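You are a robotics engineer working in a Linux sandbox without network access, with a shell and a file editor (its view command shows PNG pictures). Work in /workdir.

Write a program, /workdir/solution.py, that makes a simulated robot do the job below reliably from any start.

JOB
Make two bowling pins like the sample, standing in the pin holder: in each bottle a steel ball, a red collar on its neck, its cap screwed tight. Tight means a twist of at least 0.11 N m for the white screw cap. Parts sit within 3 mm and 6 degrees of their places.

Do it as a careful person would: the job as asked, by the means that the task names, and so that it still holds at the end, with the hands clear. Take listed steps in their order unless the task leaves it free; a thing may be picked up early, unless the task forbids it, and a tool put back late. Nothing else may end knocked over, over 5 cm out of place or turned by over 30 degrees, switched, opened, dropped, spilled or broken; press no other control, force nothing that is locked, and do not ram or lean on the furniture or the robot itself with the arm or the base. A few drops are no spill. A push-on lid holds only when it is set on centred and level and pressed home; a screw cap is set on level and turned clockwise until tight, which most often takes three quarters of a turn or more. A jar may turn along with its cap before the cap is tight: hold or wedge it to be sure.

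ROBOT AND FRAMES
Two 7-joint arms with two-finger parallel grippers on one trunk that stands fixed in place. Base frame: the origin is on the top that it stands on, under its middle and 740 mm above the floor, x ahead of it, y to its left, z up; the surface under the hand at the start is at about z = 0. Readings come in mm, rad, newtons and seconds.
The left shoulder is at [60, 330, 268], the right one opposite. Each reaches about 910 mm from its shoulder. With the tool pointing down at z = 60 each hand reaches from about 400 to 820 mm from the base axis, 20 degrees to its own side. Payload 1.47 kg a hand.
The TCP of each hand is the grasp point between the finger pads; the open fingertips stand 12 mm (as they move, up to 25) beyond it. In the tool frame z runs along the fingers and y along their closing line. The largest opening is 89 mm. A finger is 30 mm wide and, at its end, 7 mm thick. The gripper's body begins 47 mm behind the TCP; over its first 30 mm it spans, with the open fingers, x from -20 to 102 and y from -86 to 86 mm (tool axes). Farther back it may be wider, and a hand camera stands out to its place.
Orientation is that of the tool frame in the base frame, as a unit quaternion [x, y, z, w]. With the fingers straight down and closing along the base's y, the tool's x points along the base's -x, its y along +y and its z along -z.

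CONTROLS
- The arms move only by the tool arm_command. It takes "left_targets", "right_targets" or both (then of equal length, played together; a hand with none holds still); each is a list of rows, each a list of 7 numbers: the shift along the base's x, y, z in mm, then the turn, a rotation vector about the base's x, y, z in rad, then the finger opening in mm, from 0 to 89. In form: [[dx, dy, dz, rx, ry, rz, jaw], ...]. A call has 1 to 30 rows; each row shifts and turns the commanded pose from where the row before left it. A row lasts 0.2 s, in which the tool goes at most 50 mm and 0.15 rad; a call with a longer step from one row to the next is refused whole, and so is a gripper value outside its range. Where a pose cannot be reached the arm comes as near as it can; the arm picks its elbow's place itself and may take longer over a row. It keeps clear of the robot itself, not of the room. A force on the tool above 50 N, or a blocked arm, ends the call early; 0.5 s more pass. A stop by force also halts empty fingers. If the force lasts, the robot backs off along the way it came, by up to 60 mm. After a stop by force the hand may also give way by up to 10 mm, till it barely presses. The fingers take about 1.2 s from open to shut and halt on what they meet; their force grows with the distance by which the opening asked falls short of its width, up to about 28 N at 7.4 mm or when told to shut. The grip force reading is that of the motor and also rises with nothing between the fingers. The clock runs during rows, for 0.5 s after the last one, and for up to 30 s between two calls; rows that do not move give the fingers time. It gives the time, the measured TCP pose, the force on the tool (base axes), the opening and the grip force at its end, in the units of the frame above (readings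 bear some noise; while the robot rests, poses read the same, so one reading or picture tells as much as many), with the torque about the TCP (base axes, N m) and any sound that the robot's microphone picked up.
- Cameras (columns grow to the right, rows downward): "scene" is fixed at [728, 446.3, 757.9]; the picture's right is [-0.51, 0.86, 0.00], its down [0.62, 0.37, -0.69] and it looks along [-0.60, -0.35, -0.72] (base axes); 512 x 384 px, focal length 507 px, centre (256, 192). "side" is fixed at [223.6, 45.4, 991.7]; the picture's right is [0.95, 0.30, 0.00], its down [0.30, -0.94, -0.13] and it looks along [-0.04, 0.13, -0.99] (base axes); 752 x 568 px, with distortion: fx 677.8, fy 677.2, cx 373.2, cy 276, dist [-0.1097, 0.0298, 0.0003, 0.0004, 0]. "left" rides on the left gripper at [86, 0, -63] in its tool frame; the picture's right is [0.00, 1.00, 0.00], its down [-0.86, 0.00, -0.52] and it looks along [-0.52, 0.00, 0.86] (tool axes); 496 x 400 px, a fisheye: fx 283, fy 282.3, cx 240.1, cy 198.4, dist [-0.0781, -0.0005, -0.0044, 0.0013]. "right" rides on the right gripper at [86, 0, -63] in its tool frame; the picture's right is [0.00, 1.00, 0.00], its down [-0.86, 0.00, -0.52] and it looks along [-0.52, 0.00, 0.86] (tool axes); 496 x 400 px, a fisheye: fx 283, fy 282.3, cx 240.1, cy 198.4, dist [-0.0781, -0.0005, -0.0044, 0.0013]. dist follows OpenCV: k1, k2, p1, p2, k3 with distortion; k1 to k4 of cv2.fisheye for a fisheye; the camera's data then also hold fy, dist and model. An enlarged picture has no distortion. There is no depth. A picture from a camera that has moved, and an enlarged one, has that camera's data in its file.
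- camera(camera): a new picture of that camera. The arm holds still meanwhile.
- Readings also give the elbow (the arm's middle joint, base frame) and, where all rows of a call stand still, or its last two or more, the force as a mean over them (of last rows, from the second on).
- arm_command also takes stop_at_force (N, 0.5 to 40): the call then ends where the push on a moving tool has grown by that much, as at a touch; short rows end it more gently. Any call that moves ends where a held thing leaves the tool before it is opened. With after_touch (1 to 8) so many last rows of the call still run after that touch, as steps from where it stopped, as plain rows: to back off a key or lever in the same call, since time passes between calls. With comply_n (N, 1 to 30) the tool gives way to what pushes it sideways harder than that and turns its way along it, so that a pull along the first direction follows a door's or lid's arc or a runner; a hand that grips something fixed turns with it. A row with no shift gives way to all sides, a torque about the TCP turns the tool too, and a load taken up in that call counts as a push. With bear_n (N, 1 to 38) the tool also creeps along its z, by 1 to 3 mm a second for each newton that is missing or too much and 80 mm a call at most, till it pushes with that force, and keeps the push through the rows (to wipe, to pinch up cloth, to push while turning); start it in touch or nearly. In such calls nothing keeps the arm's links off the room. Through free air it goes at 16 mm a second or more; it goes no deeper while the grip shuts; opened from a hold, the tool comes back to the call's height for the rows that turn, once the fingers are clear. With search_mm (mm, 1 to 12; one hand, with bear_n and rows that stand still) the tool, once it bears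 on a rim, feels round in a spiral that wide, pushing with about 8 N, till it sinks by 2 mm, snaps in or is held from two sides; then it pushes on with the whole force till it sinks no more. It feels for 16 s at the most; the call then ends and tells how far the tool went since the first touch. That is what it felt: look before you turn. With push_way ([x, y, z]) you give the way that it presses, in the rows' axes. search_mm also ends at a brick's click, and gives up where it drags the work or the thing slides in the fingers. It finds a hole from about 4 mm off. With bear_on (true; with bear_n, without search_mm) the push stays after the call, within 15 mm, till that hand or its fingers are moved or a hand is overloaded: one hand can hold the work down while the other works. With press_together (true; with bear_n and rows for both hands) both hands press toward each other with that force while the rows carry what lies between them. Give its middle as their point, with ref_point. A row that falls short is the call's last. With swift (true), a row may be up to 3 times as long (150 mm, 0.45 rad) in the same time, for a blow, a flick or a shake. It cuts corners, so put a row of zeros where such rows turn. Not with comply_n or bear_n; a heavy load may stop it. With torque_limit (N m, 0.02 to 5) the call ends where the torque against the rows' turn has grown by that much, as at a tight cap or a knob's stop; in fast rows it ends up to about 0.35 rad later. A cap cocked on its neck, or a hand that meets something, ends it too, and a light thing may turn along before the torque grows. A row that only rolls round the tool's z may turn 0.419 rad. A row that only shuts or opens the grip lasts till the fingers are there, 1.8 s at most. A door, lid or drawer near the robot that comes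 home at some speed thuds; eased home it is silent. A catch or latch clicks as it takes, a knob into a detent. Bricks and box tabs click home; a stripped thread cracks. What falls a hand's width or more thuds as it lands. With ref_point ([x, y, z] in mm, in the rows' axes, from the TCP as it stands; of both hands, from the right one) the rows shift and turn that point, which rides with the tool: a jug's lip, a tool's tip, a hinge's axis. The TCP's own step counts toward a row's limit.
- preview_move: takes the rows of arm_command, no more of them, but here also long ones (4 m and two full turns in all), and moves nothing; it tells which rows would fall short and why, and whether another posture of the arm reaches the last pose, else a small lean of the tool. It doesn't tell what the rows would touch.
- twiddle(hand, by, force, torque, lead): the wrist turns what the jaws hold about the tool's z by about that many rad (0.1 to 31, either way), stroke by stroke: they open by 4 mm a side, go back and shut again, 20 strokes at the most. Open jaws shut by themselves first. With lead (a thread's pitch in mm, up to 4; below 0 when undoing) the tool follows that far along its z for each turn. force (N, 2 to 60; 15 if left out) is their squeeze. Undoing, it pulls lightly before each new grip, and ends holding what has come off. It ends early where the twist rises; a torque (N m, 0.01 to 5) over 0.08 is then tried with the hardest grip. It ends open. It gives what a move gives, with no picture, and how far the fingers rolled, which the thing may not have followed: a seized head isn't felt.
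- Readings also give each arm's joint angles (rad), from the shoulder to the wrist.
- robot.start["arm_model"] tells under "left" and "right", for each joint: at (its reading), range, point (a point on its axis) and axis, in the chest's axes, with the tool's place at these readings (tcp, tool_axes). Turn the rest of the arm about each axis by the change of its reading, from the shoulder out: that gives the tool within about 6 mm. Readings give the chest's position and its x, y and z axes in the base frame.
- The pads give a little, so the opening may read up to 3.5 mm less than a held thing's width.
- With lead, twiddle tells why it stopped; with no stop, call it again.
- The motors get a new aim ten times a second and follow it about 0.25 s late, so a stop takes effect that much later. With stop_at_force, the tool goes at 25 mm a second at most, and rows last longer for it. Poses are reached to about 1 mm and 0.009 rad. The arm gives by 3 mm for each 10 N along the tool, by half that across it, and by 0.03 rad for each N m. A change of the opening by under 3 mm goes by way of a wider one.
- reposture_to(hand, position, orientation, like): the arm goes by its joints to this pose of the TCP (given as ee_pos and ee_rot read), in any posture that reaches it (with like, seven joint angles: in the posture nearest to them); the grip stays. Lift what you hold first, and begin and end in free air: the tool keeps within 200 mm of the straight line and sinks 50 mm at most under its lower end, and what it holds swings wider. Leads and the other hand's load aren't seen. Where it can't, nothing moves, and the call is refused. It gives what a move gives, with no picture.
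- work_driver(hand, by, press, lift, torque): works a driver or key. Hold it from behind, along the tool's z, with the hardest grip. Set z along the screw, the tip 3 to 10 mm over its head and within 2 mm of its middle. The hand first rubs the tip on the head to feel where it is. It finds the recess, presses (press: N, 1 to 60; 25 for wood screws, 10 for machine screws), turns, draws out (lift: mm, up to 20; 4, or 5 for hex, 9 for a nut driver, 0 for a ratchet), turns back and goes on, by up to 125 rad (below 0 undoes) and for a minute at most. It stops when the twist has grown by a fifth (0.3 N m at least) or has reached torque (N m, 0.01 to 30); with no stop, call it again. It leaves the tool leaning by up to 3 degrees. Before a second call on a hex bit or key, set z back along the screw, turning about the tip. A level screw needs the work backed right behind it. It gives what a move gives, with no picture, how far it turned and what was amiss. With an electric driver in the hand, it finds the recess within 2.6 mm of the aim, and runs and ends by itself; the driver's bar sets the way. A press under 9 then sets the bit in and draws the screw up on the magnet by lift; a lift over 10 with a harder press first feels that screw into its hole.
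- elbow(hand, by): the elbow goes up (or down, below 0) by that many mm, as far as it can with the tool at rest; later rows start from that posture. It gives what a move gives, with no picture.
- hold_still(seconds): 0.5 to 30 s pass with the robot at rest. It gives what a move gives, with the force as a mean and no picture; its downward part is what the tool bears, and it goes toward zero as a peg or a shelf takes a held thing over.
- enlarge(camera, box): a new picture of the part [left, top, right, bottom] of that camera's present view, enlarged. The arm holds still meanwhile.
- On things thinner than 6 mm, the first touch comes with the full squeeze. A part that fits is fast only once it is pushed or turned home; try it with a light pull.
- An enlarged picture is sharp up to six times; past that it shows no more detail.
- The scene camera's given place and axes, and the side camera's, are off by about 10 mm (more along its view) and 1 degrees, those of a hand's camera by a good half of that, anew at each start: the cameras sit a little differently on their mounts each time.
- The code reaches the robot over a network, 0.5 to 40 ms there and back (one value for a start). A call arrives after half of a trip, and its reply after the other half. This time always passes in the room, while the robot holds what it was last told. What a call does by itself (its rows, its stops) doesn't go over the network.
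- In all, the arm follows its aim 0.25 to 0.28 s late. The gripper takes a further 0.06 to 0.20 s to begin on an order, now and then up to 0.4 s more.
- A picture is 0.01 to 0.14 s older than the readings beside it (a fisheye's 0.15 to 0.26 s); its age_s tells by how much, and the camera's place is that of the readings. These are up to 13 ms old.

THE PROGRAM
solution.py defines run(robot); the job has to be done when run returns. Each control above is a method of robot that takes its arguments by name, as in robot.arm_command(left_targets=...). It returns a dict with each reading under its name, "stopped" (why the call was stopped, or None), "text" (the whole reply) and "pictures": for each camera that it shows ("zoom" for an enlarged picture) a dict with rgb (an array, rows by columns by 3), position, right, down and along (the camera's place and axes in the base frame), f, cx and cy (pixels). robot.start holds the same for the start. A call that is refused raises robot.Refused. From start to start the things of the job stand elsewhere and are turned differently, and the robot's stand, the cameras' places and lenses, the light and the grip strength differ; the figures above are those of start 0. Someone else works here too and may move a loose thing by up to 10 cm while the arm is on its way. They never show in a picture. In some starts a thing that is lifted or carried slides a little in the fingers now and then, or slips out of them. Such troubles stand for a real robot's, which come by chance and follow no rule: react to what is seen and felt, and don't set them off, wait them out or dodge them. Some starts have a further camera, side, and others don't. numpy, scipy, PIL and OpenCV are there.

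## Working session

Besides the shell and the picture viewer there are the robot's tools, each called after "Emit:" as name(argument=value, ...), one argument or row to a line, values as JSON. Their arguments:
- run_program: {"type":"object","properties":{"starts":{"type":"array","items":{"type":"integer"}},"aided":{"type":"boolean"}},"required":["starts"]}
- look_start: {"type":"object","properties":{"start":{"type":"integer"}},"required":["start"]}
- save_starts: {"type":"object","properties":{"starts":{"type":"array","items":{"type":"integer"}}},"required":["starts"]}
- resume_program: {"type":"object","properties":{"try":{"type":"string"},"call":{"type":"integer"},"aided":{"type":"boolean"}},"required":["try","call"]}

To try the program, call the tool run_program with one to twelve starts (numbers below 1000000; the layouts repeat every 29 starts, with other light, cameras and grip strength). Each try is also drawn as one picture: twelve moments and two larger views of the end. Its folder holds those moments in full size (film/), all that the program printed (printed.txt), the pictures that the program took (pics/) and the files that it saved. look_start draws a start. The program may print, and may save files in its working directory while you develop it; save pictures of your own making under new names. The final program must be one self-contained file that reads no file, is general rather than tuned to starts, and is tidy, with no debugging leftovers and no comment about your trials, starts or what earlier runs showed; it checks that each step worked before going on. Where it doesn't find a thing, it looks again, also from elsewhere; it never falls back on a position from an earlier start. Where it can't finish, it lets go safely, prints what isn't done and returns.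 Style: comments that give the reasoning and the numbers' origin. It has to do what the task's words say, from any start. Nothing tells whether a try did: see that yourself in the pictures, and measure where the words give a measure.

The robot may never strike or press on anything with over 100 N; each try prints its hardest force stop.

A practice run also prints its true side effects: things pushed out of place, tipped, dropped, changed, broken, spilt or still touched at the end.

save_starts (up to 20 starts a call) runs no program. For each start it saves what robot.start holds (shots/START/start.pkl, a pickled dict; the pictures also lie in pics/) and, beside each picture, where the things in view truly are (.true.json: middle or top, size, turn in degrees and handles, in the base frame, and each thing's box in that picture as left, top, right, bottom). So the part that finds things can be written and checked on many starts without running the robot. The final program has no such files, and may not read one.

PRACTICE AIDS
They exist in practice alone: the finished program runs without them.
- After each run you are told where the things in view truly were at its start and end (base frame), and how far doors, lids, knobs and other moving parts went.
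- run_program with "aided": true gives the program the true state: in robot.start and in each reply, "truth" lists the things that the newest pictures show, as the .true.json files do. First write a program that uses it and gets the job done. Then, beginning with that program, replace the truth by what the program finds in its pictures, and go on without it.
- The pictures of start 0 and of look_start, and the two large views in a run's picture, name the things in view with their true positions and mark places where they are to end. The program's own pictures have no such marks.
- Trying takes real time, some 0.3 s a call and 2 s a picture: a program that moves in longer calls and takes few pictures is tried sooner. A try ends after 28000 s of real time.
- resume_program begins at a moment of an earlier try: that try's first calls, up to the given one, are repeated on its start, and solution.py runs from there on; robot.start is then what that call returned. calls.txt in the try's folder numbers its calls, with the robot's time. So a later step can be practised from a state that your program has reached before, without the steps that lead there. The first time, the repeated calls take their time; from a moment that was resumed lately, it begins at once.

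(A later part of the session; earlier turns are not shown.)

```bash
cd /workdir && cat src/a_head.py src/d_find.py
```

```text
"""Make two bowling pins: bottle into the holder, ball in, collar on, cap screwed tight.

The hand cameras survey the table and are calibrated from those same pictures. Each part
is measured again from close by just before it is taken, and once more in the fingers.
The holder does not grip a bottle, so one hand holds it while the other tightens the cap.
Lengths are in mm, angles in rad, and all places are in the base frame.
"""
import heapq
import itertools
import time
from dataclasses import dataclass

import cv2
import numpy as np
from scipy import ndimage
from scipy.linalg import block_diag
from scipy.spatial.distance import cdist
from scipy.spatial.transform import Rotation

HANDS = ('left', 'right')
OTHER = {'left': 'right', 'right': 'left'}
UP = np.array([0.0, 0.0, 1.0])


class Setback(Exception):
    """A step did not work; the job looks at the table again and tries anew."""


def unit(v):
    return v / (np.linalg.norm(v, axis=-1, keepdims=True) + 1e-12)


def flat_gap(a, b):
    """Horizontal distance between two places."""
    return float(np.hypot(a[0] - b[0], a[1] - b[1]))


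def rot_z(a):
    c, s, o = np.cos(a), np.sin(a), np.zeros(np.shape(a))
    return np.stack([c, -s, o, s, c, o, o, o, o + 1], -1).reshape(np.shape(a) + (3, 3))


def rot_y(a):
    c, s, o = np.cos(a), np.sin(a), np.zeros(np.shape(a))
    return np.stack([c, o, s, o, o + 1, o, -s, o, c], -1).reshape(np.shape(a) + (3, 3))


def tool_down(yaw, lean=0.0):
    """Tool axes with a level closing line. The camera faces along yaw; a positive lean
    swings the fingers from straight down toward that direction."""
    return rot_z(yaw) @ rot_y(np.pi - lean)


# ---------------------------------------------------------------- the things

# All sizes were measured from calibrated pictures. Flat things: half sizes and top height.
SLABS = {'board': ((250.25, 100.15), 6.0), 'holder': ((80, 35), 24.0), 'strip': ((70, 20), 18.0)}
HOLE_OFFSET, HOLE_RADIUS, HOLE_FLOOR = 43.0, 20.7, 12.0
SAMPLE_BLOCK_TOP = 30.0
# The parts as convex pieces turned from profiles: (radius, height above the part's middle).
PROFILES = {
    'bottle': [[(15.5, -56), (19, -54), (20, -49), (20, 8), (19.5, 12), (18.6, 18), (17.1, 24), (15.7, 28)], [(11.4, 28), (11.9, 44), (11.9, 53), (11.4, 56)]],
    'cap': [[(15.7, -9.5), (15.9, -7.7), (15.75, 8.4), (14.7, 9.5)]],
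    'collar': [[(18.5, -5), (18.5, 5)]],
    'ball': [[(7.9 * np.cos(a), 7.9 * np.sin(a)) for a in np.linspace(-1.45, 1.45, 15)]]}
SOLIDS = {kind: [np.vstack([circle(*knot) for knot in piece]) for piece in pieces] for kind, pieces in PROFILES.items()}
RADIUS = {'bottle': 20.0, 'cap': 15.5, 'collar': 18.5, 'ball': 8.0}
HALF_HEIGHT = {'bottle': 56.0, 'cap': 9.5, 'collar': 5.0, 'ball': 8.0}
MOUTH_RADIUS, NECK_RADIUS, BORE = 9.7, 11.9, 12.7  # the bore is that of a collar
STEPS = ('bottle', 'ball', 'collar', 'cap')  # in the order in which they go in; then the cap is tightened
# Heights of a part's middle in the holder: where it first meets its place, and where it is home.
# The ball is let go in the mouth, with the fingertips on its rim.
# A cap rests on the thread, and sinks as it is screwed on.
MEETS = {'bottle': 80.0, 'ball': 132.0, 'collar': 129.0, 'cap': 133.5}
HOME = {'bottle': 68.0, 'ball': 131.0, 'collar': 101.0, 'cap': 122.0}
TIGHT_CAP_HEIGHT = 118.0
# The same parts as spheres, for keeping a carried one clear of things.
SPHERES = {'bottle': chain((0, 0, -37, 20), (0, 0, 10, 20), (0, 0, 44, 12)), 'ball': np.array([[0, 0, 0, 8.0]]),
           'cap': np.c_[circle(6, 0, count=6), [9] * 6], 'collar': np.c_[circle(13, 0, count=8), [4.8] * 8]}


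class Thing:
    """A thing's kind and pose. Slabs have their origin on the table, parts in their middle.
    `behind` lists parts that may hide it in a picture."""

    def __init__(self, kind, pos, axes=np.eye(3), behind=()):
        self.kind, self.pos, self.axes, self.behind = kind, np.array(pos, float), axes, behind

    def world(self, points):
        return np.asarray(points, float) @ self.axes.T + self.pos


class Slab(Thing):
    def outlines(self, view):
        half, top = SLABS[self.kind]
        if self.kind == 'board':
            return [silhouette(view, self.solids()[0], 8, 'light', -1)]
        holes = (-HOLE_OFFSET, HOLE_OFFSET) if self.kind == 'holder' else ()
        return [polygon(self.world(rectangle(half, top)), 4, 'light')] + [
            polygon(self.world(circle(HOLE_RADIUS, top, (x, 0))), 3, 'light', -1) for x in holes]

    def solids(self):
        half, top = SLABS[self.kind]
        return [self.world(np.vstack([rectangle(half, 0), rectangle(half, top)]))]

    def covers(self, points, margin=0.0):
        return (abs(((points - self.pos) @ self.axes)[..., :2]) < np.add(SLABS[self.kind][0], margin)).all(-1)

    def blocks(self):
        half, top = SLABS[self.kind]
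        return [block(self.pos, top, half=half, yaw=np.arctan2(self.axes[1, 0], self.axes[0, 0]))]


class Part(Thing):
    @property
    def axis(self):
        return self.axes[:, 2]

    @property
    def tilt(self):
        return float(np.arccos(np.clip(self.axis[2], -1, 1)))

    def solids(self):
        return [self.world(solid) for solid in SOLIDS[self.kind]]

    def holds(self, point, margin=6.0):
        local = (point - self.pos) @ self.axes
        return np.hypot(*local[:2]) < RADIUS[self.kind] + margin and abs(local[2]) < HALF_HEIGHT[self.kind] + margin

    def blocks(self):
        tops = [solid[:, 2].max() for solid in self.solids()]
        if self.tilt > 0.8:
            return [block(self.pos, max(tops), half=(HALF_HEIGHT[self.kind], RADIUS[self.kind]),
                          yaw=np.arctan2(self.axis[1], self.axis[0]))]
        return [block(self.pos, top, max(knot[0] for knot in piece)) for top, piece in zip(tops, PROFILES[self.kind])]

    def outlines(self, view):
        """From afar only the silhouette's hue tells; an enlarged picture shows every edge."""
        sharp = view.fisheye is None
        shade = 'colour' if sharp else {'collar': 'redness', 'ball': 'steel'}.get(self.kind, 'whiteness')
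        spacing = 0.8 if sharp else max(1.2, np.linalg.norm(self.pos - view.pos) / 100)
        solids, half = self.solids(), HALF_HEIGHT[self.kind]
        facing = unit(view.pos - self.world([0, 0, half])) @ self.axis
        found = [silhouette(view, solid, spacing, shade) for solid in solids]
        if self.kind == 'bottle':
            found = [edge.only(overlap(view, edge.points, other) < -1) for edge, other in zip(found, solids[::-1])]
            if facing > (0.15 if sharp else 0.5):
                found.append(polygon(self.world(circle(MOUTH_RADIUS, half)), spacing, 'light', -1))
        if self.kind == 'cap' and not sharp:  # its side may take on the wood's hue, but its top stays bright
            found.append(polygon(self.world(circle(RADIUS['cap'], half)), spacing, 'light'))
        if self.kind == 'collar':  # one sees through it where both ends of the bore are open
            ends = [self.world(circle(BORE, side * half)) for side in (1, -1)]
            for end, other in zip(ends, ends[::-1]):
                edge = polygon(end, spacing, shade, -1)
                found.append(edge.only(overlap(view, edge.points, other) > 0))
        return found


# ---------------------------------------------------------------- finding them

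def plane(xs, ys):
    return np.stack(np.meshgrid(xs, ys, [0.0], indexing='ij'), -1)[:, :, 0]


CELL = 2.5
GRID = plane(np.arange(-60, 600, CELL), np.arange(-320, 800, CELL))  # the table within reach


def top_views(views, shades, height):
    """Maps of the table at a height: each shade's mean over the views that see the spot,
    and the number of those views."""
    points = (GRID + np.multiply.outer(height, UP)).astype(np.float32)
    total = 0
    for view in views:
        values = view.sample(np.dstack([view.reach()] + [view.shade(name) for name in shades]), points)
        seen = values[..., :1] > np.linalg.norm(points - view.pos.astype(np.float32), axis=-1, keepdims=True)
        values[..., 0] = 1
        total = total + values * seen
    return np.moveaxis(total[..., 1:] / np.maximum(total[..., :1], 1), 2, 0), total[..., 0]


def disc(outer, inner=-1.0):
    span = np.arange(-int(outer / CELL), int(outer / CELL) + 1) * CELL
    distance = np.hypot(*np.meshgrid(span, span))
    return ((distance <= outer) & (distance > inner)).astype(np.uint8)


def mean_over(image, shape):
    return cv2.filter2D(image, -1, shape.astype(np.float32) / shape.sum(), borderType=cv2.BORDER_REPLICATE)


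def spot(image, inner, outer):
    """By how much a disc stands out from a ring around it."""
    return mean_over(image, disc(inner)) - mean_over(image, disc(outer + 5, outer))


def peaks(score, least, apart, most=6):
    """Grid indices of the highest separate peaks."""
    score, found = score.copy(), []
    while len(found) < most and score.max() > least:
        found.append(np.unravel_index(score.argmax(), score.shape))
        score[np.linalg.norm(GRID - GRID[found[-1]], axis=-1) < apart] = 0
    return found


def find_slab(kind, light, seen, allowed):
    """The place and turn at which the slab's rim stands out most from the band around it."""
    sign, count = -1 if kind == 'board' else 1, int(np.hypot(*SLABS[kind][0]) / CELL / 2) + 5
    # Clipped to the range from board to wood, so that black or white things count no more.
    light = np.clip(light, *np.percentile(light[seen > 2], [20, 75]))[::2, ::2].astype(np.float32)
    offsets = plane(*[np.arange(-count, count + 1) * 2 * CELL] * 2)
    found = []
    for yaw in np.radians(np.arange(0, 180, 3)):
        slab = Slab(kind, np.zeros(3), rot_z(yaw))
        inner, edge, outer = (slab.covers(offsets, margin) for margin in (-15, 0, 15))
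        score = sign * (mean_over(light, edge & ~inner) - mean_over(light, outer & ~edge))
        score[~allowed[::2, ::2]] = -np.inf
        slab.pos = GRID[::2, ::2].reshape(-1, 3)[score.argmax()]
        found.append((score.max(), slab))
    return max(found, key=lambda pair: pair[0])[1]


def calibrate(views):
    """Find the flat things, and from their known sizes the cameras' true places and colours."""
    (light,), seen = top_views(views, ['log light'], SLABS['board'][1])
    board = find_slab('board', light, seen, seen > 3)
    (light,), seen = top_views(views, ['log light'], SLABS['holder'][1])
    holder = find_slab('holder', light, seen, board.covers(GRID, -20))
    strip = find_slab('strip', light, seen, board.covers(GRID, -20) & ~holder.covers(GRID, 20))
    lenses = list(dict.fromkeys(view.lens for view in views))
    flat = freedom([30, 30, 0], [0, 0, 0.1])
    fit(views, [board], [flat], (16, 12), lenses)
    if fit(views, [board, holder, strip], [flat] * 3, (8, 5, 3, 2), lenses)[0] < 0.7:
        for lens in lenses:
            lens.fix = np.zeros(6)
        raise Setback('the work board and the holder were not found')
    around = polygon(board.world(rectangle(np.add(SLABS['board'][0], 25), 0)), 6, 'light').points
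    for lens in lenses:
        lens.wood = 4 + np.median(np.vstack([view.sample(view.rgb, around)[~view.hidden(around)]
                                             for view in views if view.lens is lens]), 0).astype(np.float32)
    for view in views:
        view.nearest, view.shades = None, {}
    return board, holder, strip


def tilted(azimuth, tilt):
    return rot_z(azimuth) @ rot_y(tilt)


def cloth_domes(cloth):
    """Spheres, sunk half into the table, that cover the clothes; these are up to 80 mm high."""
    left, domes = np.minimum(cv2.distanceTransform(cloth, cv2.DIST_L2, 5) * CELL, 75), []
    while left.max() > 20:
        index = np.unravel_index(left.argmax(), left.shape)
        domes.append([*GRID[index], left[index] + 5])
        left[np.linalg.norm(GRID - GRID[index], axis=-1) < left[index]] = 0
    return np.reshape(domes, (-1, 4))


@dataclass(eq=False)
class Pin:
    """One hole of the holder: where its axis meets the table, how many steps are done there,
    and how often the next one has failed."""
    side: int
    place: np.ndarray = None
    done: int = 0
    setbacks: int = 0

    def part(self, kind):
        tight = kind == 'cap' and self.done > len(STEPS)
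        return Part(kind, self.place + (TIGHT_CAP_HEIGHT if tight else HOME[kind]) * UP)

    def parts(self):
        return [self.part(kind) for kind in STEPS[:self.done] if kind != 'ball']

    def outline(self, low):
        """Points round the pin from that height up, for framing a picture."""
        return np.vstack([circle(24, height, self.place) for height in (low, 142)])


class Table:
    """What is known of the things on the table."""

    def __init__(self):
        self.slabs, self.sample, self.loose, self.domes = [], None, [], np.zeros((0, 4))
        self.pins, self.known = [Pin(-1), Pin(1)], False

    @property
    def holder(self):
        return self.slabs[1]

    def hole(self, pin):
        return self.holder.world([pin.side * HOLE_OFFSET, 0, 0])

    def side(self, part):
        """How far a part lies along the row of the holes."""
        return (part.pos - self.holder.pos) @ self.holder.axes[:, 0]

    def walls(self):
        """The wall behind the robot, and the one at the table's left end."""
        return -170.0, self.slabs[0].pos[1] + 700 if self.slabs else 810.0

    def blocks(self, without=()):
        if not self.known:  # nothing on the table is higher than the sample
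            return [block((300, 200), 150, half=(250, 500))]
        found = [block(self.sample.pos, 146, 20), block(self.sample.pos, SAMPLE_BLOCK_TOP + 2, half=(29, 29))]
        for thing in self.slabs + self.loose + [part for pin in self.pins if pin not in without for part in pin.parts()]:
            found += [] if thing in without else thing.blocks()
        return found

    def free_spots(self):
        """Places on the board with room for a hand, those that both hands reach best first."""
        board = self.slabs[0]
        spots = board.world(plane(np.arange(-210, 211, 30), np.arange(-60, 61, 30)).reshape(-1, 3))
        spots = spots[block_distance(spots, np.array(self.blocks([board]))) > 50] + SLABS['board'][1] * UP
        return sorted(spots, key=lambda spot: flat_gap(spot, (380, 120)))[:16:2]

    def support(self, points, margin=0.0):
        """The height of what lies under the points."""
        return np.max([SLABS[slab.kind][1] * slab.covers(points, margin) for slab in self.slabs], axis=0)

    def rest(self, part):
        """Bring a fitted pose in line with gravity. A cap or collar may rest aslant on the
        board's edge, and a ball on a collar."""
        if part.kind == 'ball':
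            rims = [other.pos[2] + HALF_HEIGHT['collar'] for other in self.loose
                    if other.kind == 'collar' and 8 < flat_gap(other.pos, part.pos) < RADIUS['collar'] + 2]
            floors = np.array(rims + [self.support(part.pos, margin) for margin in (-2, 2)]) + RADIUS['ball']
            part.pos[2] = floors[0] if rims else floors[np.argmin(abs(floors - part.pos[2]))]
            return
        under = self.support(circle(RADIUS[part.kind], 0, part.pos))
        level = part.tilt < 0.07 or (part.tilt < 0.5 and np.ptp(under) == 0)
        part.axes = np.eye(3) if level else tilted(np.arctan2(part.axis[1], part.axis[0]), part.tilt)
        points = np.vstack(part.solids())
        part.pos[2] -= (points[:, 2] - self.support(points, -3)).min()

    def measure(self, views, part, reaches):
        """Fit a loose part to the pictures; gives the share of its outline that was found.
        One picture alone does not tell the height or the slant."""
        several, lies = len(views) > 1, part.tilt > 0.8
        slant = 0.2 * (several and part.kind in ('cap', 'collar'))
        height = 5 * (several and part.kind != 'bottle')
        share, count = fit(views, [part], [freedom([8, 8, height], [slant, slant, 0.2 * lies])], reaches)
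        if several:
            self.rest(part)
        return share if count > 20 else 0.0

    def update(self, views):
        """Take in a survey. After the first, the holder may have been moved, with or without its pins."""
        if not self.slabs:
            self.slabs = list(calibrate(views))
        else:
            self.holder.behind = [part for pin in self.pins for part in pin.parts()]
            flat = freedom([30, 30, 0], [0, 0, 0.1])
            if fit(views, [self.holder], [flat], (8, 5, 3, 2))[0] < 0.6:
                (light,), seen = top_views(views, ['log light'], SLABS['holder'][1])
                moved = find_slab('holder', light, seen, self.holder.covers(GRID, 100))
                moved.axes = moved.axes @ (HALF_TURN if moved.axes[:, 0] @ self.holder.axes[:, 0] < 0 else np.eye(3))
                if fit(views, [moved], [flat], (8, 5, 3, 2))[0] < 0.4:
                    raise Setback('the holder was not found')
                self.slabs[1] = moved
        self.find_parts(views)
        self.known = True

    def find_parts(self, views):
        """Find the loose parts, the sample and the clothes. A spot counts as filled where the
        views agree on a part's colour there; the part's outline then has to fit them too."""
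        floor = self.support(GRID)
        (low, red, dyed), seen = top_views(views, ['white', 'red', 'dyed'], floor + 8)
        middle, neck = (top_views(views, ['white'], z)[0][0] for z in (floor + 19, 100.0))
        shoulder, collared = top_views(views, ['white', 'red'], 65.0)[0]
        if self.sample is None:  # it stands on a block, and so is the tallest
            tall = mean_over(np.minimum(shoulder, top_views(views, ['white'], 138.0)[0][0]), disc(10)) * (floor > 0)
            place = GRID.reshape(-1, 3)[tall.argmax()]
            self.sample = Part('bottle', place + (SAMPLE_BLOCK_TOP + HALF_HEIGHT['bottle']) * UP)
            fit(views, [self.sample], [freedom([8, 8, 0], [0, 0, 0])], (8, 5, 3))
        for pin in self.pins:
            pin.place = self.hole(pin)
            stands = (shoulder + collared)[np.linalg.norm(GRID - pin.place, axis=-1) < 10].mean() > 0.6
            pin.done = max(1, pin.done) if stands else 0
        cloth = ndimage.binary_fill_holes(cv2.morphologyEx(np.uint8(dyed > 0.5), cv2.MORPH_CLOSE, disc(5)))
        cloth = cv2.morphologyEx(np.uint8(cloth), cv2.MORPH_OPEN, disc(23))
        self.domes = cloth_domes(cloth)
        # Wide pale areas are the floor beyond the table's edge.
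        pale = cv2.morphologyEx(np.uint8((low > 0.4) | (seen < 2)), cv2.MORPH_OPEN, disc(32))
        free = (cloth == 0) & (cv2.dilate(pale, disc(5)) == 0) & (seen >= 2) & (GRID[..., 0] > -10)
        taken = [(self.sample.pos, 32), ((0, 0), 55)] + [(SHOULDER[hand], 70) for hand in HANDS]
        for place, radius in taken + [(pin.place, 26) for pin in self.pins if pin.done]:
            free &= np.linalg.norm(GRID[..., :2] - place[:2], axis=-1) > radius

        offsets, yaws, bars = plane(*[np.arange(-20, 21) * CELL] * 2), np.radians(np.arange(0, 180, 12)), []
        for yaw in yaws:
            along, across, _ = np.moveaxis(abs(offsets @ rot_z(yaw)), 2, 0)
            bars.append(mean_over(middle, (along < 40) & (across < 15))
                        - mean_over(middle, (along < 35) & (abs(across - 29) < 4)))
        bar_yaw = yaws[np.argmax(bars, 0)]
        upright = np.minimum.reduce([middle, shoulder, neck])
        upright -= np.median(upright, axis=1, keepdims=True)  # the floor, which fills whole rows
        # Largest first, since a piece of a bottle would also pass for a cap or a ball.
        searches = [('bottle', False, spot(upright, 10, 33), 0.35),
                    ('bottle', True, np.max(bars, 0), 0.4),
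                    ('cap', False, spot(low, 13, 21), 0.35),
                    ('collar', False, mean_over(red, disc(18, 11)) - mean_over(red, disc(27, 23)), 0.25),
                    ('ball', False, np.maximum(spot(low, 5, 10), spot(middle, 5, 10)), 0.55)]
        self.loose = []
        for kind, lies, score, least in searches:
            for index in peaks(score * free, least, 1.6 * RADIUS[kind]):
                place = GRID[index] + floor[index] * UP
                if kind != 'collar' and any(p.kind != 'collar' and p.holds(place + 10 * UP) for p in self.loose):
                    continue
                if lies:  # the neck, at one end or the other, shifts the middle toward it
                    ways = [tilted(bar_yaw[index] + turn, np.pi / 2) for turn in (0, np.pi)]
                    tried = [Part(kind, place + RADIUS[kind] * UP + 8 * axes[:, 2], axes) for axes in ways]
                else:  # what a tall part hides in all the views looks like more of it, and shifts its spot
                    shifts = circle(12, 0, count=6) if kind == 'bottle' and score[index] > 0.5 else []
                    tried = [Part(kind, place + shift + HALF_HEIGHT[kind] * UP) for shift in [0, *shifts]]
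                shares = [self.measure(views, part, (8, 5, 3, 2) if kind == 'bottle' else (4, 3, 2)) for part in tried]
                # A ball is too small for its outline to tell much, so there the spot decides. Less
                # evidence will do as long as the job still lacks a part of that kind.
                evidence = score[index] - 0.17 if kind == 'ball' else max(shares)
                if evidence > (0.47 if self.lacks(kind) else 0.55):
                    self.loose.append(tried[int(np.argmax(shares))])

    def lacks(self, kind):
        return sum(pin.done <= STEPS.index(kind) for pin in self.pins) > sum(part.kind == kind for part in self.loose)
```

```bash
cd /workdir && cat src/c_camera.py && cat t51.py && cat t29.py
```

```text
# ---------------------------------------------------------------- pictures

CAMERA_AT = np.array([86.0, 0, -63])  # the hand camera's place in the tool frame


def ramp(value, low, high):
    return np.clip((value - low) / (high - low), 0, 1)


# Colours are divided by that of the table's wood, which takes out a camera's gain and cast.
# Materials are told apart by hue, whatever the light: blue over red is then 1 for wood,
# 1.1 for the board, and 1.3 to 1.6 for white plastic and steel.
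SHADES = {
    'light': lambda r, g, b: (r + g + b) / 3,
    'colour': lambda r, g, b: np.dstack([np.sqrt(r + g + b), b - r, r - g]),
    'log light': lambda r, g, b: np.log(r + g + b),
    'whiteness': lambda r, g, b: b - r,
    'steel': lambda r, g, b: np.minimum(b - r, 0.38),
    'redness': lambda r, g, b: np.clip(r - g, 0, 0.4),
    'white': lambda r, g, b: ramp(b / r, 1.17, 1.29) * ramp(g / r, 1.6, 1.4),
    'red': lambda r, g, b: ramp(r / g, 1.4, 1.9),
    'dyed': lambda r, g, b: np.maximum(ramp(abs(np.log(r / g)), 0.35, 0.5), ramp(b / r, 0.72, 0.58))}


class Lens:
    """What is learnt about a hand camera: its mounting error in the tool's axes (shift and
    rotation vector), and the colour in which it shows the table's wood."""

    def __init__(self):
        self.fix, self.wood = np.zeros(6), np.full(3, 140, np.float32)


class View:
    """A picture with its camera; `robot` holds spheres round the robot as it stood, and
    `mount` the axes of the tool that the camera rides on."""

    def __init__(self, picture, lens, robot, mount):
        self.rgb = np.asarray(picture['rgb'])
        self.lens, self.robot, self.mount, self.nearest, self.shades = lens, robot, mount, None, {}
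        self.focal = np.array([picture['f'], picture.get('fy', picture['f'])], float)
        self.centre = np.array([picture['cx'], picture['cy']], float)
        self.fisheye = [float(k) for k in picture['dist']] if picture.get('model') == 'fisheye' else None
        given = np.array([picture['right'], picture['down'], picture['along']], float).T
        self.given = np.array(picture['position'], float), Rotation.from_matrix(given).as_matrix()
        self.correct()

    def correct(self):
        (pos, axes), fix = self.given, self.lens.fix
        self.pos, self.axes = pos + self.mount @ fix[:3], Rotation.from_rotvec(self.mount @ fix[3:]).as_matrix() @ axes

    def bend(self, angle):
        k, square = self.fisheye, angle * angle
        return 1 + square * (k[0] + square * (k[1] + square * (k[2] + square * k[3])))

    def project(self, points):
        v = (points - self.pos.astype(points.dtype)) @ self.axes.astype(points.dtype)
        if self.fisheye is None:
            scale = 1 / np.maximum(v[..., 2], 1e-3)
        else:
            off_axis = np.hypot(v[..., 0], v[..., 1]) + 1e-9
            angle = np.arctan2(off_axis, v[..., 2])
            scale = angle * self.bend(np.minimum(angle, 1.2)) / off_axis
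        return v[..., :2] * scale[..., None] * self.focal + self.centre

    def rays(self, pixels):
        u = (np.asarray(pixels, float) - self.centre) / self.focal
        if self.fisheye is None:
            return unit(np.concatenate([u, np.ones_like(u[..., :1])], -1)) @ self.axes.T
        bent = angle = np.linalg.norm(u, axis=-1, keepdims=True) + 1e-12
        for _ in range(6):
            angle = bent / self.bend(angle)
        return np.concatenate([u / bent * np.sin(angle), np.cos(angle)], -1) @ self.axes.T

    def at_height(self, pixels, z):
        rays = self.rays(pixels)
        return self.pos + rays * (z - self.pos[2]) / np.minimum(rays[..., 2:], -1e-3)

    def sample(self, image, points):
        """An image's values where the points show, zero outside of it."""
        uv = self.project(points).astype(np.float32)
        flat = uv.reshape(-1, 2)
        flat = np.pad(flat, ((0, 512 - len(flat) % 512), (0, 0))).reshape(-1, 512, 2)
        values = cv2.remap(image, flat, None, cv2.INTER_LINEAR).reshape((-1,) + image.shape[2:])
        return values[:uv.size // 2].reshape(uv.shape[:-1] + image.shape[2:])

    def shade(self, name):
        if name not in self.shades:
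            self.shades[name] = SHADES[name](*np.moveaxis((self.rgb + np.float32(4)) / self.lens.wood, 2, 0))
        return self.shades[name]

    def hidden(self, points):
        """Which points lie outside the picture or behind the robot."""
        return self.sample(self.reach(), points) < np.linalg.norm(points - self.pos, axis=-1)

    def reach(self):
        """For each pixel the distance at which it meets the robot; zero where it shows nothing."""
        if self.nearest is not None:
            return self.nearest
        rows, cols = self.rgb.shape[:2]
        pixels = np.stack(np.meshgrid(np.arange(0, cols, 2) + 0.5, np.arange(0, rows, 2) + 0.5), -1)
        rays = self.rays(pixels).astype(np.float32)
        depth = np.full(rays.shape[:2], 3000, np.float32)
        for sphere in self.robot:
            offset = sphere[:3] - self.pos
            distance, radius = np.linalg.norm(offset), sphere[3] + 1.5
            if distance > radius + 25:  # the nearer ones are this camera's own housing
                covered = rays @ (offset / distance).astype(np.float32) > np.sqrt(1 - (radius / distance) ** 2)
                depth[covered] = np.minimum(depth[covered], distance)
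        depth = cv2.resize(depth, (cols, rows), interpolation=cv2.INTER_NEAREST)
        depth[cv2.blur(self.rgb.max(2), (3, 3)) < 10] = 0  # the lens's black corners
        self.nearest = cv2.erode(depth, np.ones((5, 5)), borderType=cv2.BORDER_CONSTANT, borderValue=0)
        return self.nearest


@dataclass
class Outline:
    """Points on a convex edge with their tangents, and a point inside, in the base frame.
    `shade` names the image in which the inside is the brighter (`sign` 1) or darker side;
    in the 'colour' image any change counts."""
    points: np.ndarray
    tangents: np.ndarray
    inside: np.ndarray
    shade: str
    sign: int = 1

    def only(self, keep):
        return Outline(self.points[keep], self.tangents[keep], self.inside, self.shade, self.sign)


def circle(radius, height, at=(0, 0), count=48):
    angle = np.linspace(0, 2 * np.pi, count, endpoint=False)
    return np.c_[at[0] + radius * np.cos(angle), at[1] + radius * np.sin(angle), np.full(count, float(height))]


def rectangle(half, height):
    return np.array([(sx * half[0], sy * half[1], height) for sx, sy in ((1, 1), (-1, 1), (-1, -1), (1, -1))], float)


def polygon(corners, spacing, shade, sign=1):
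    """Evenly spaced points along a closed line."""
    corners = np.vstack([corners, corners[:1]])
    sides = np.diff(corners, axis=0)
    along = np.r_[0, np.cumsum(np.linalg.norm(sides, axis=1))]
    at = np.arange(spacing / 2, along[-1], spacing)
    side = np.searchsorted(along, at) - 1
    tangents = unit(sides[side])
    return Outline(corners[side] + tangents * (at - along[side])[:, None], tangents, corners[:-1].mean(0), shade, sign)


def flatten(view, points, middle):
    """Points as a plain camera aimed at `middle` would show them, in mm at that distance."""
    ahead = unit(middle - view.pos)
    right = unit(np.cross(view.axes[:, 1], ahead))
    seen = (points - view.pos) @ np.c_[right, np.cross(ahead, right), ahead]
    return (np.linalg.norm(middle - view.pos) * seen[:, :2] / np.maximum(seen[:, 2:], 1)).astype(np.float32)


def silhouette(view, solid, spacing, shade, sign=1):
    """The edge that a convex solid, given by its points, shows against its background."""
    hull = cv2.convexHull(flatten(view, solid, solid.mean(0)), returnPoints=False)
    return polygon(solid[hull[:, 0]], spacing, shade, sign)


def overlap(view, points, solid):
    """How far (mm) each point shows inside a convex solid's silhouette; below zero outside."""
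    middle = solid.mean(0)
    hull = cv2.convexHull(flatten(view, solid, middle))[:, 0]
    outward = unit((np.roll(hull, -1, 0) - hull)[:, ::-1] * [1, -1])
    return ((hull - flatten(view, points, middle)[:, None]) * outward).sum(-1).min(1)


def trace(view, outline, reach):
    """Search across an outline for the picture's edge, `reach` mm to either side. For the
    points in sight it gives the points, how the miss grows as they move (px per mm along
    each axis), the miss itself (px) and whether an edge was found."""
    outline = outline.only(~view.hidden(outline.points))
    points = outline.points
    if not len(points):
        return points, points, np.zeros(0), np.zeros(0, bool)
    pixels = view.project(points)
    motion = (view.project(points[:, None] + 0.1 * np.eye(3)) - pixels[:, None]) / 0.1
    along = unit(np.einsum('ni,nij->nj', outline.tangents, motion))
    normals = along[:, ::-1] * [1, -1]
    normals *= np.sign(((pixels - view.project(outline.inside)) * normals).sum(1))[:, None]
    span = max(2.0, reach * view.focal[0] / np.linalg.norm(points - view.pos, axis=1).mean())
    steps = np.arange(-span - 3, span + 3.1, 0.5)
    image = view.shade(outline.shade)
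    profile = sum(cv2.remap(image, (pixels[:, None] + steps[:, None] * normals[:, None]
                                    + side * along[:, None]).astype(np.float32), None, cv2.INTER_LINEAR)
                  for side in (-1, 0, 1)) / 3
    slope = ndimage.gaussian_filter1d(profile, 2.0, axis=1, order=1, mode='nearest')
    slope = np.linalg.norm(slope, axis=2) if slope.ndim == 3 else -outline.sign * slope
    peak = np.zeros(slope.shape, bool)
    peak[:, 1:-1] = (slope[:, 1:-1] > slope[:, 2:]) & (slope[:, 1:-1] >= slope[:, :-2])
    # Of several edges the stronger wins, with a mild preference for the nearer.
    merit = np.where(peak & (slope > 0) & (abs(steps) <= span), np.sqrt(abs(slope)) * (1 - 0.5 * (steps / span) ** 2), 0)
    best, row = np.clip(merit.argmax(1), 1, len(steps) - 2), np.arange(len(pixels))
    before, top, after = (slope[row, best + k] for k in (-1, 0, 1))
    offset = steps[best] + 0.25 * (before - after) / np.minimum(before - 2 * top + after, -1e-6)
    found = (merit[row, best] > 0) & (top > 0.006)  # above the slope that grain alone gives
    return points, np.einsum('nij,nj->ni', motion, normals), -offset, found


def freedom(shift, turn, axes=np.eye(3)):
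    """How far a thing may plausibly be from its assumed pose, along and about the given axes."""
    return block_diag(axes * np.asarray(shift, float), axes * np.asarray(turn, float))


def fit(views, things, freedoms, reaches, lenses=()):
    """Move the things, and the given cameras on their mounts, till the outlines lie on the
    pictures' edges. Gives the share of the outlines that does, and how many points were seen."""
    lenses = list(lenses)
    play = freedom([10] * 3, [0.02] * 3)
    total = np.zeros(6 * (len(things) + len(lenses)))
    for reach in reaches:
        rows, misses, usable, scales = [], [], [], []
        for view in views:
            for k, thing in enumerate(things):
                for outline in thing.outlines(view):
                    for solid in (solid for cover in thing.behind for solid in cover.solids()):
                        outline = outline.only((overlap(view, outline.points, solid) < -1.5)
                                               | (outline.points[:, 2] > solid[:, 2].max() + 1))
                    points, growth, miss, found = trace(view, outline, reach)
                    row = np.zeros((len(points), len(total) // 6, 6))
                    row[:, k] = np.c_[growth, np.cross(points - thing.pos, growth)] @ freedoms[k]
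                    if view.lens in lenses:
                        row[:, len(things) + lenses.index(view.lens)] = -np.c_[
                            growth @ view.mount, np.cross(points - view.pos, growth) @ view.mount] @ play
                    rows.append(row.reshape(len(points), len(total)))
                    misses.append(miss)
                    usable.append(found)
                    scales.append(np.maximum(0.3, 0.2 * reach * np.linalg.norm(growth, axis=1)))
        if not sum(map(len, misses)):
            return 0.0, 0
        rows, misses, usable, scales = map(np.concatenate, (rows, misses, usable, scales))
        step = np.zeros(len(total))
        for widen in (4, 2, 1, 1, 1):  # reweighting, so that wrong edges lose their say
            weights = usable / (1 + ((misses + rows @ step) / (widen * scales)) ** 2)
            weighted = rows.T * weights
            step = np.linalg.solve(weighted @ rows + np.eye(len(total)), -weighted @ misses - total)
        total += step
        for thing, free, change in zip(things, freedoms, step.reshape(-1, 6)):
            change = free @ change
            thing.pos, thing.axes = thing.pos + change[:3], Rotation.from_rotvec(change[3:]).as_matrix() @ thing.axes
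        for lens, change in zip(lenses, step.reshape(-1, 6)[len(things):]):
            lens.fix = lens.fix + play @ change
            for view in views:
                view.correct()
    return float(np.mean(usable & (abs(misses + rows @ step) < np.maximum(1, 2 * scales)))), len(misses)



def best_fit(view, guesses, free):
    """Fit each guess of a thing's pose to an enlarged picture, till one is clearly right. A fit
    far from the first guess counts for less. Gives the best, or None where all are poor."""
    best, expected = (0.42, None), guesses[0].pos
    for thing in guesses:
        share, count = fit([view], [thing], [free], (4, 2.5, 1.5, 0.8, 0.5))
        merit = share * (count > 30) - 0.02 * min(10, np.linalg.norm(thing.pos - expected))
        best = max(best, (merit, thing), key=lambda pair: pair[0])
        if best[0] > 0.74:
            break
    return best[1]
# inspect on saved views: the part that is there, and the next ones, which are not
from vz import *; import lib, collections
res=collections.defaultdict(list); last=[None]
f0=lib.fit
def f(views,things,*a): 
    r=f0(views,things,*a); things[0].r=r; return r
lib.fit=f
for run in sorted(os.path.basename(r) for r in glob.glob('runs/04[0167]_*'))[int(sys.argv[1])::int(sys.argv[2])]:
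    if not os.path.exists(f'runs/{run}/fits.pkl'): continue
    seen=set()
    for F in fits(run):
        if not F['who'].startswith('inspect') or F['n'] in seen: continue
        seen.add(F['n']); v=getview(run,F['n']); k=F['before']['kind']; place=F['before']['pos']*[1,1,0]
        job=Job.__new__(Job); job.table=Table(); job.table.slabs=[None,thing(F['before']['behind'][0]) if k=='bottle' else None]
        for kk in {'bottle':['bottle','collar','cap'],'collar':['collar','cap'],'cap':['cap']}[k]:
            pin=Pin(1,place,STEPS.index(kk)); p=job.inspect(v,pin,kk)
            if p:
                red=v.sample(v.shade('red'),p.world(circle(15.5,5))).mean()
                top=np.percentile(v.sample(v.shade('light'),np.vstack([p.world(circle(r,9.5)) for r in (3,6,9,12)])),[10,90])
                x=(p.r[0],p.r[1],p.pos[2],np.degrees(p.tilt),red,top[0]/top[1])
            else: x=(0,)*6
            res[kk,k==kk].append(x)
for k in sorted(res):
    a=np.array(res[k]); b=a[a[:,1]>0]; print(k,len(a),len(b),*([np.percentile(b,q,axis=0).round(2).tolist() for q in (0,5,95,100)] if len(b) else []))
from sv import *
import lib
log=[]
pk=lib.peaks
def peaks2(score,least,apart,most=6):
    r=pk(score,least*float(os.environ.get('LOW',1)),apart,most)
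    for i in r: log.append(['peak',GRID[i],float(score[i]),least])
    return r
lib.peaks=peaks2
ms=Table.measure
def m2(self,views,part,reaches):
    at=part.pos.copy(); s=ms(self,views,part,reaches); log.append(['fit',at,s,part]); return s
Table.measure=m2
for run,views,T,truth in allsurveys(sys.argv[1] if len(sys.argv)>1 else ''):
    log.clear(); T.find_parts(views); out=[]
    def sc(e): 
        c=[p for p in log[:log.index(e)] if p[0]=='peak']
        return min(c[::-1],key=lambda p:round(flat_gap(p[1],e[1]),1) if e[3].tilt<0.8 else round(abs(flat_gap(p[1],e[1])-8),1))[2]
    log[:]=[tuple(e) for e in log]
    fits=[(i,e) for i,e in enumerate(log) if e[0]=='fit']
    for i,e in fits:
        p=e[3]; c=[q for q in log[:i] if q[0]=='peak'][::-1]
        s=min(c,key=lambda q:round(abs(flat_gap(q[1],e[1])-(8 if p.tilt>0.8 else 0)),1))[2]
        true=any(kind(t)==p.kind and np.linalg.norm(p.pos-t['centre'])<7 for t in truth); kept=p in T.loose
        tag='' if true and kept else 'FALSE ' if kept else 'lost ' if true else 'no '
        if tag in('FALSE ',) or (true and kept and (s<{'ball':0.8,'collar':0.45}.get(p.kind,0.62) or (p.kind!='ball' and e[2]<0.65))) or (tag=='no ' and (e[2]>0.45 if p.kind!='ball' else s>0.62)):
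            out.append('%s%s%s %s %.2f/%.2f'%(tag,p.kind,'_' if p.tilt>0.8 else '',p.pos.round().astype(int).tolist(),s,e[2]))
    for t in truth:
        if not any(kind(t)==p.kind and np.linalg.norm(p.pos-t['centre'])<7 for p in T.loose): out.append('MISSED %s %s'%(kind(t),t['centre']))
    print(run,len(truth),len(T.loose),'; '.join(out),flush=True)
```

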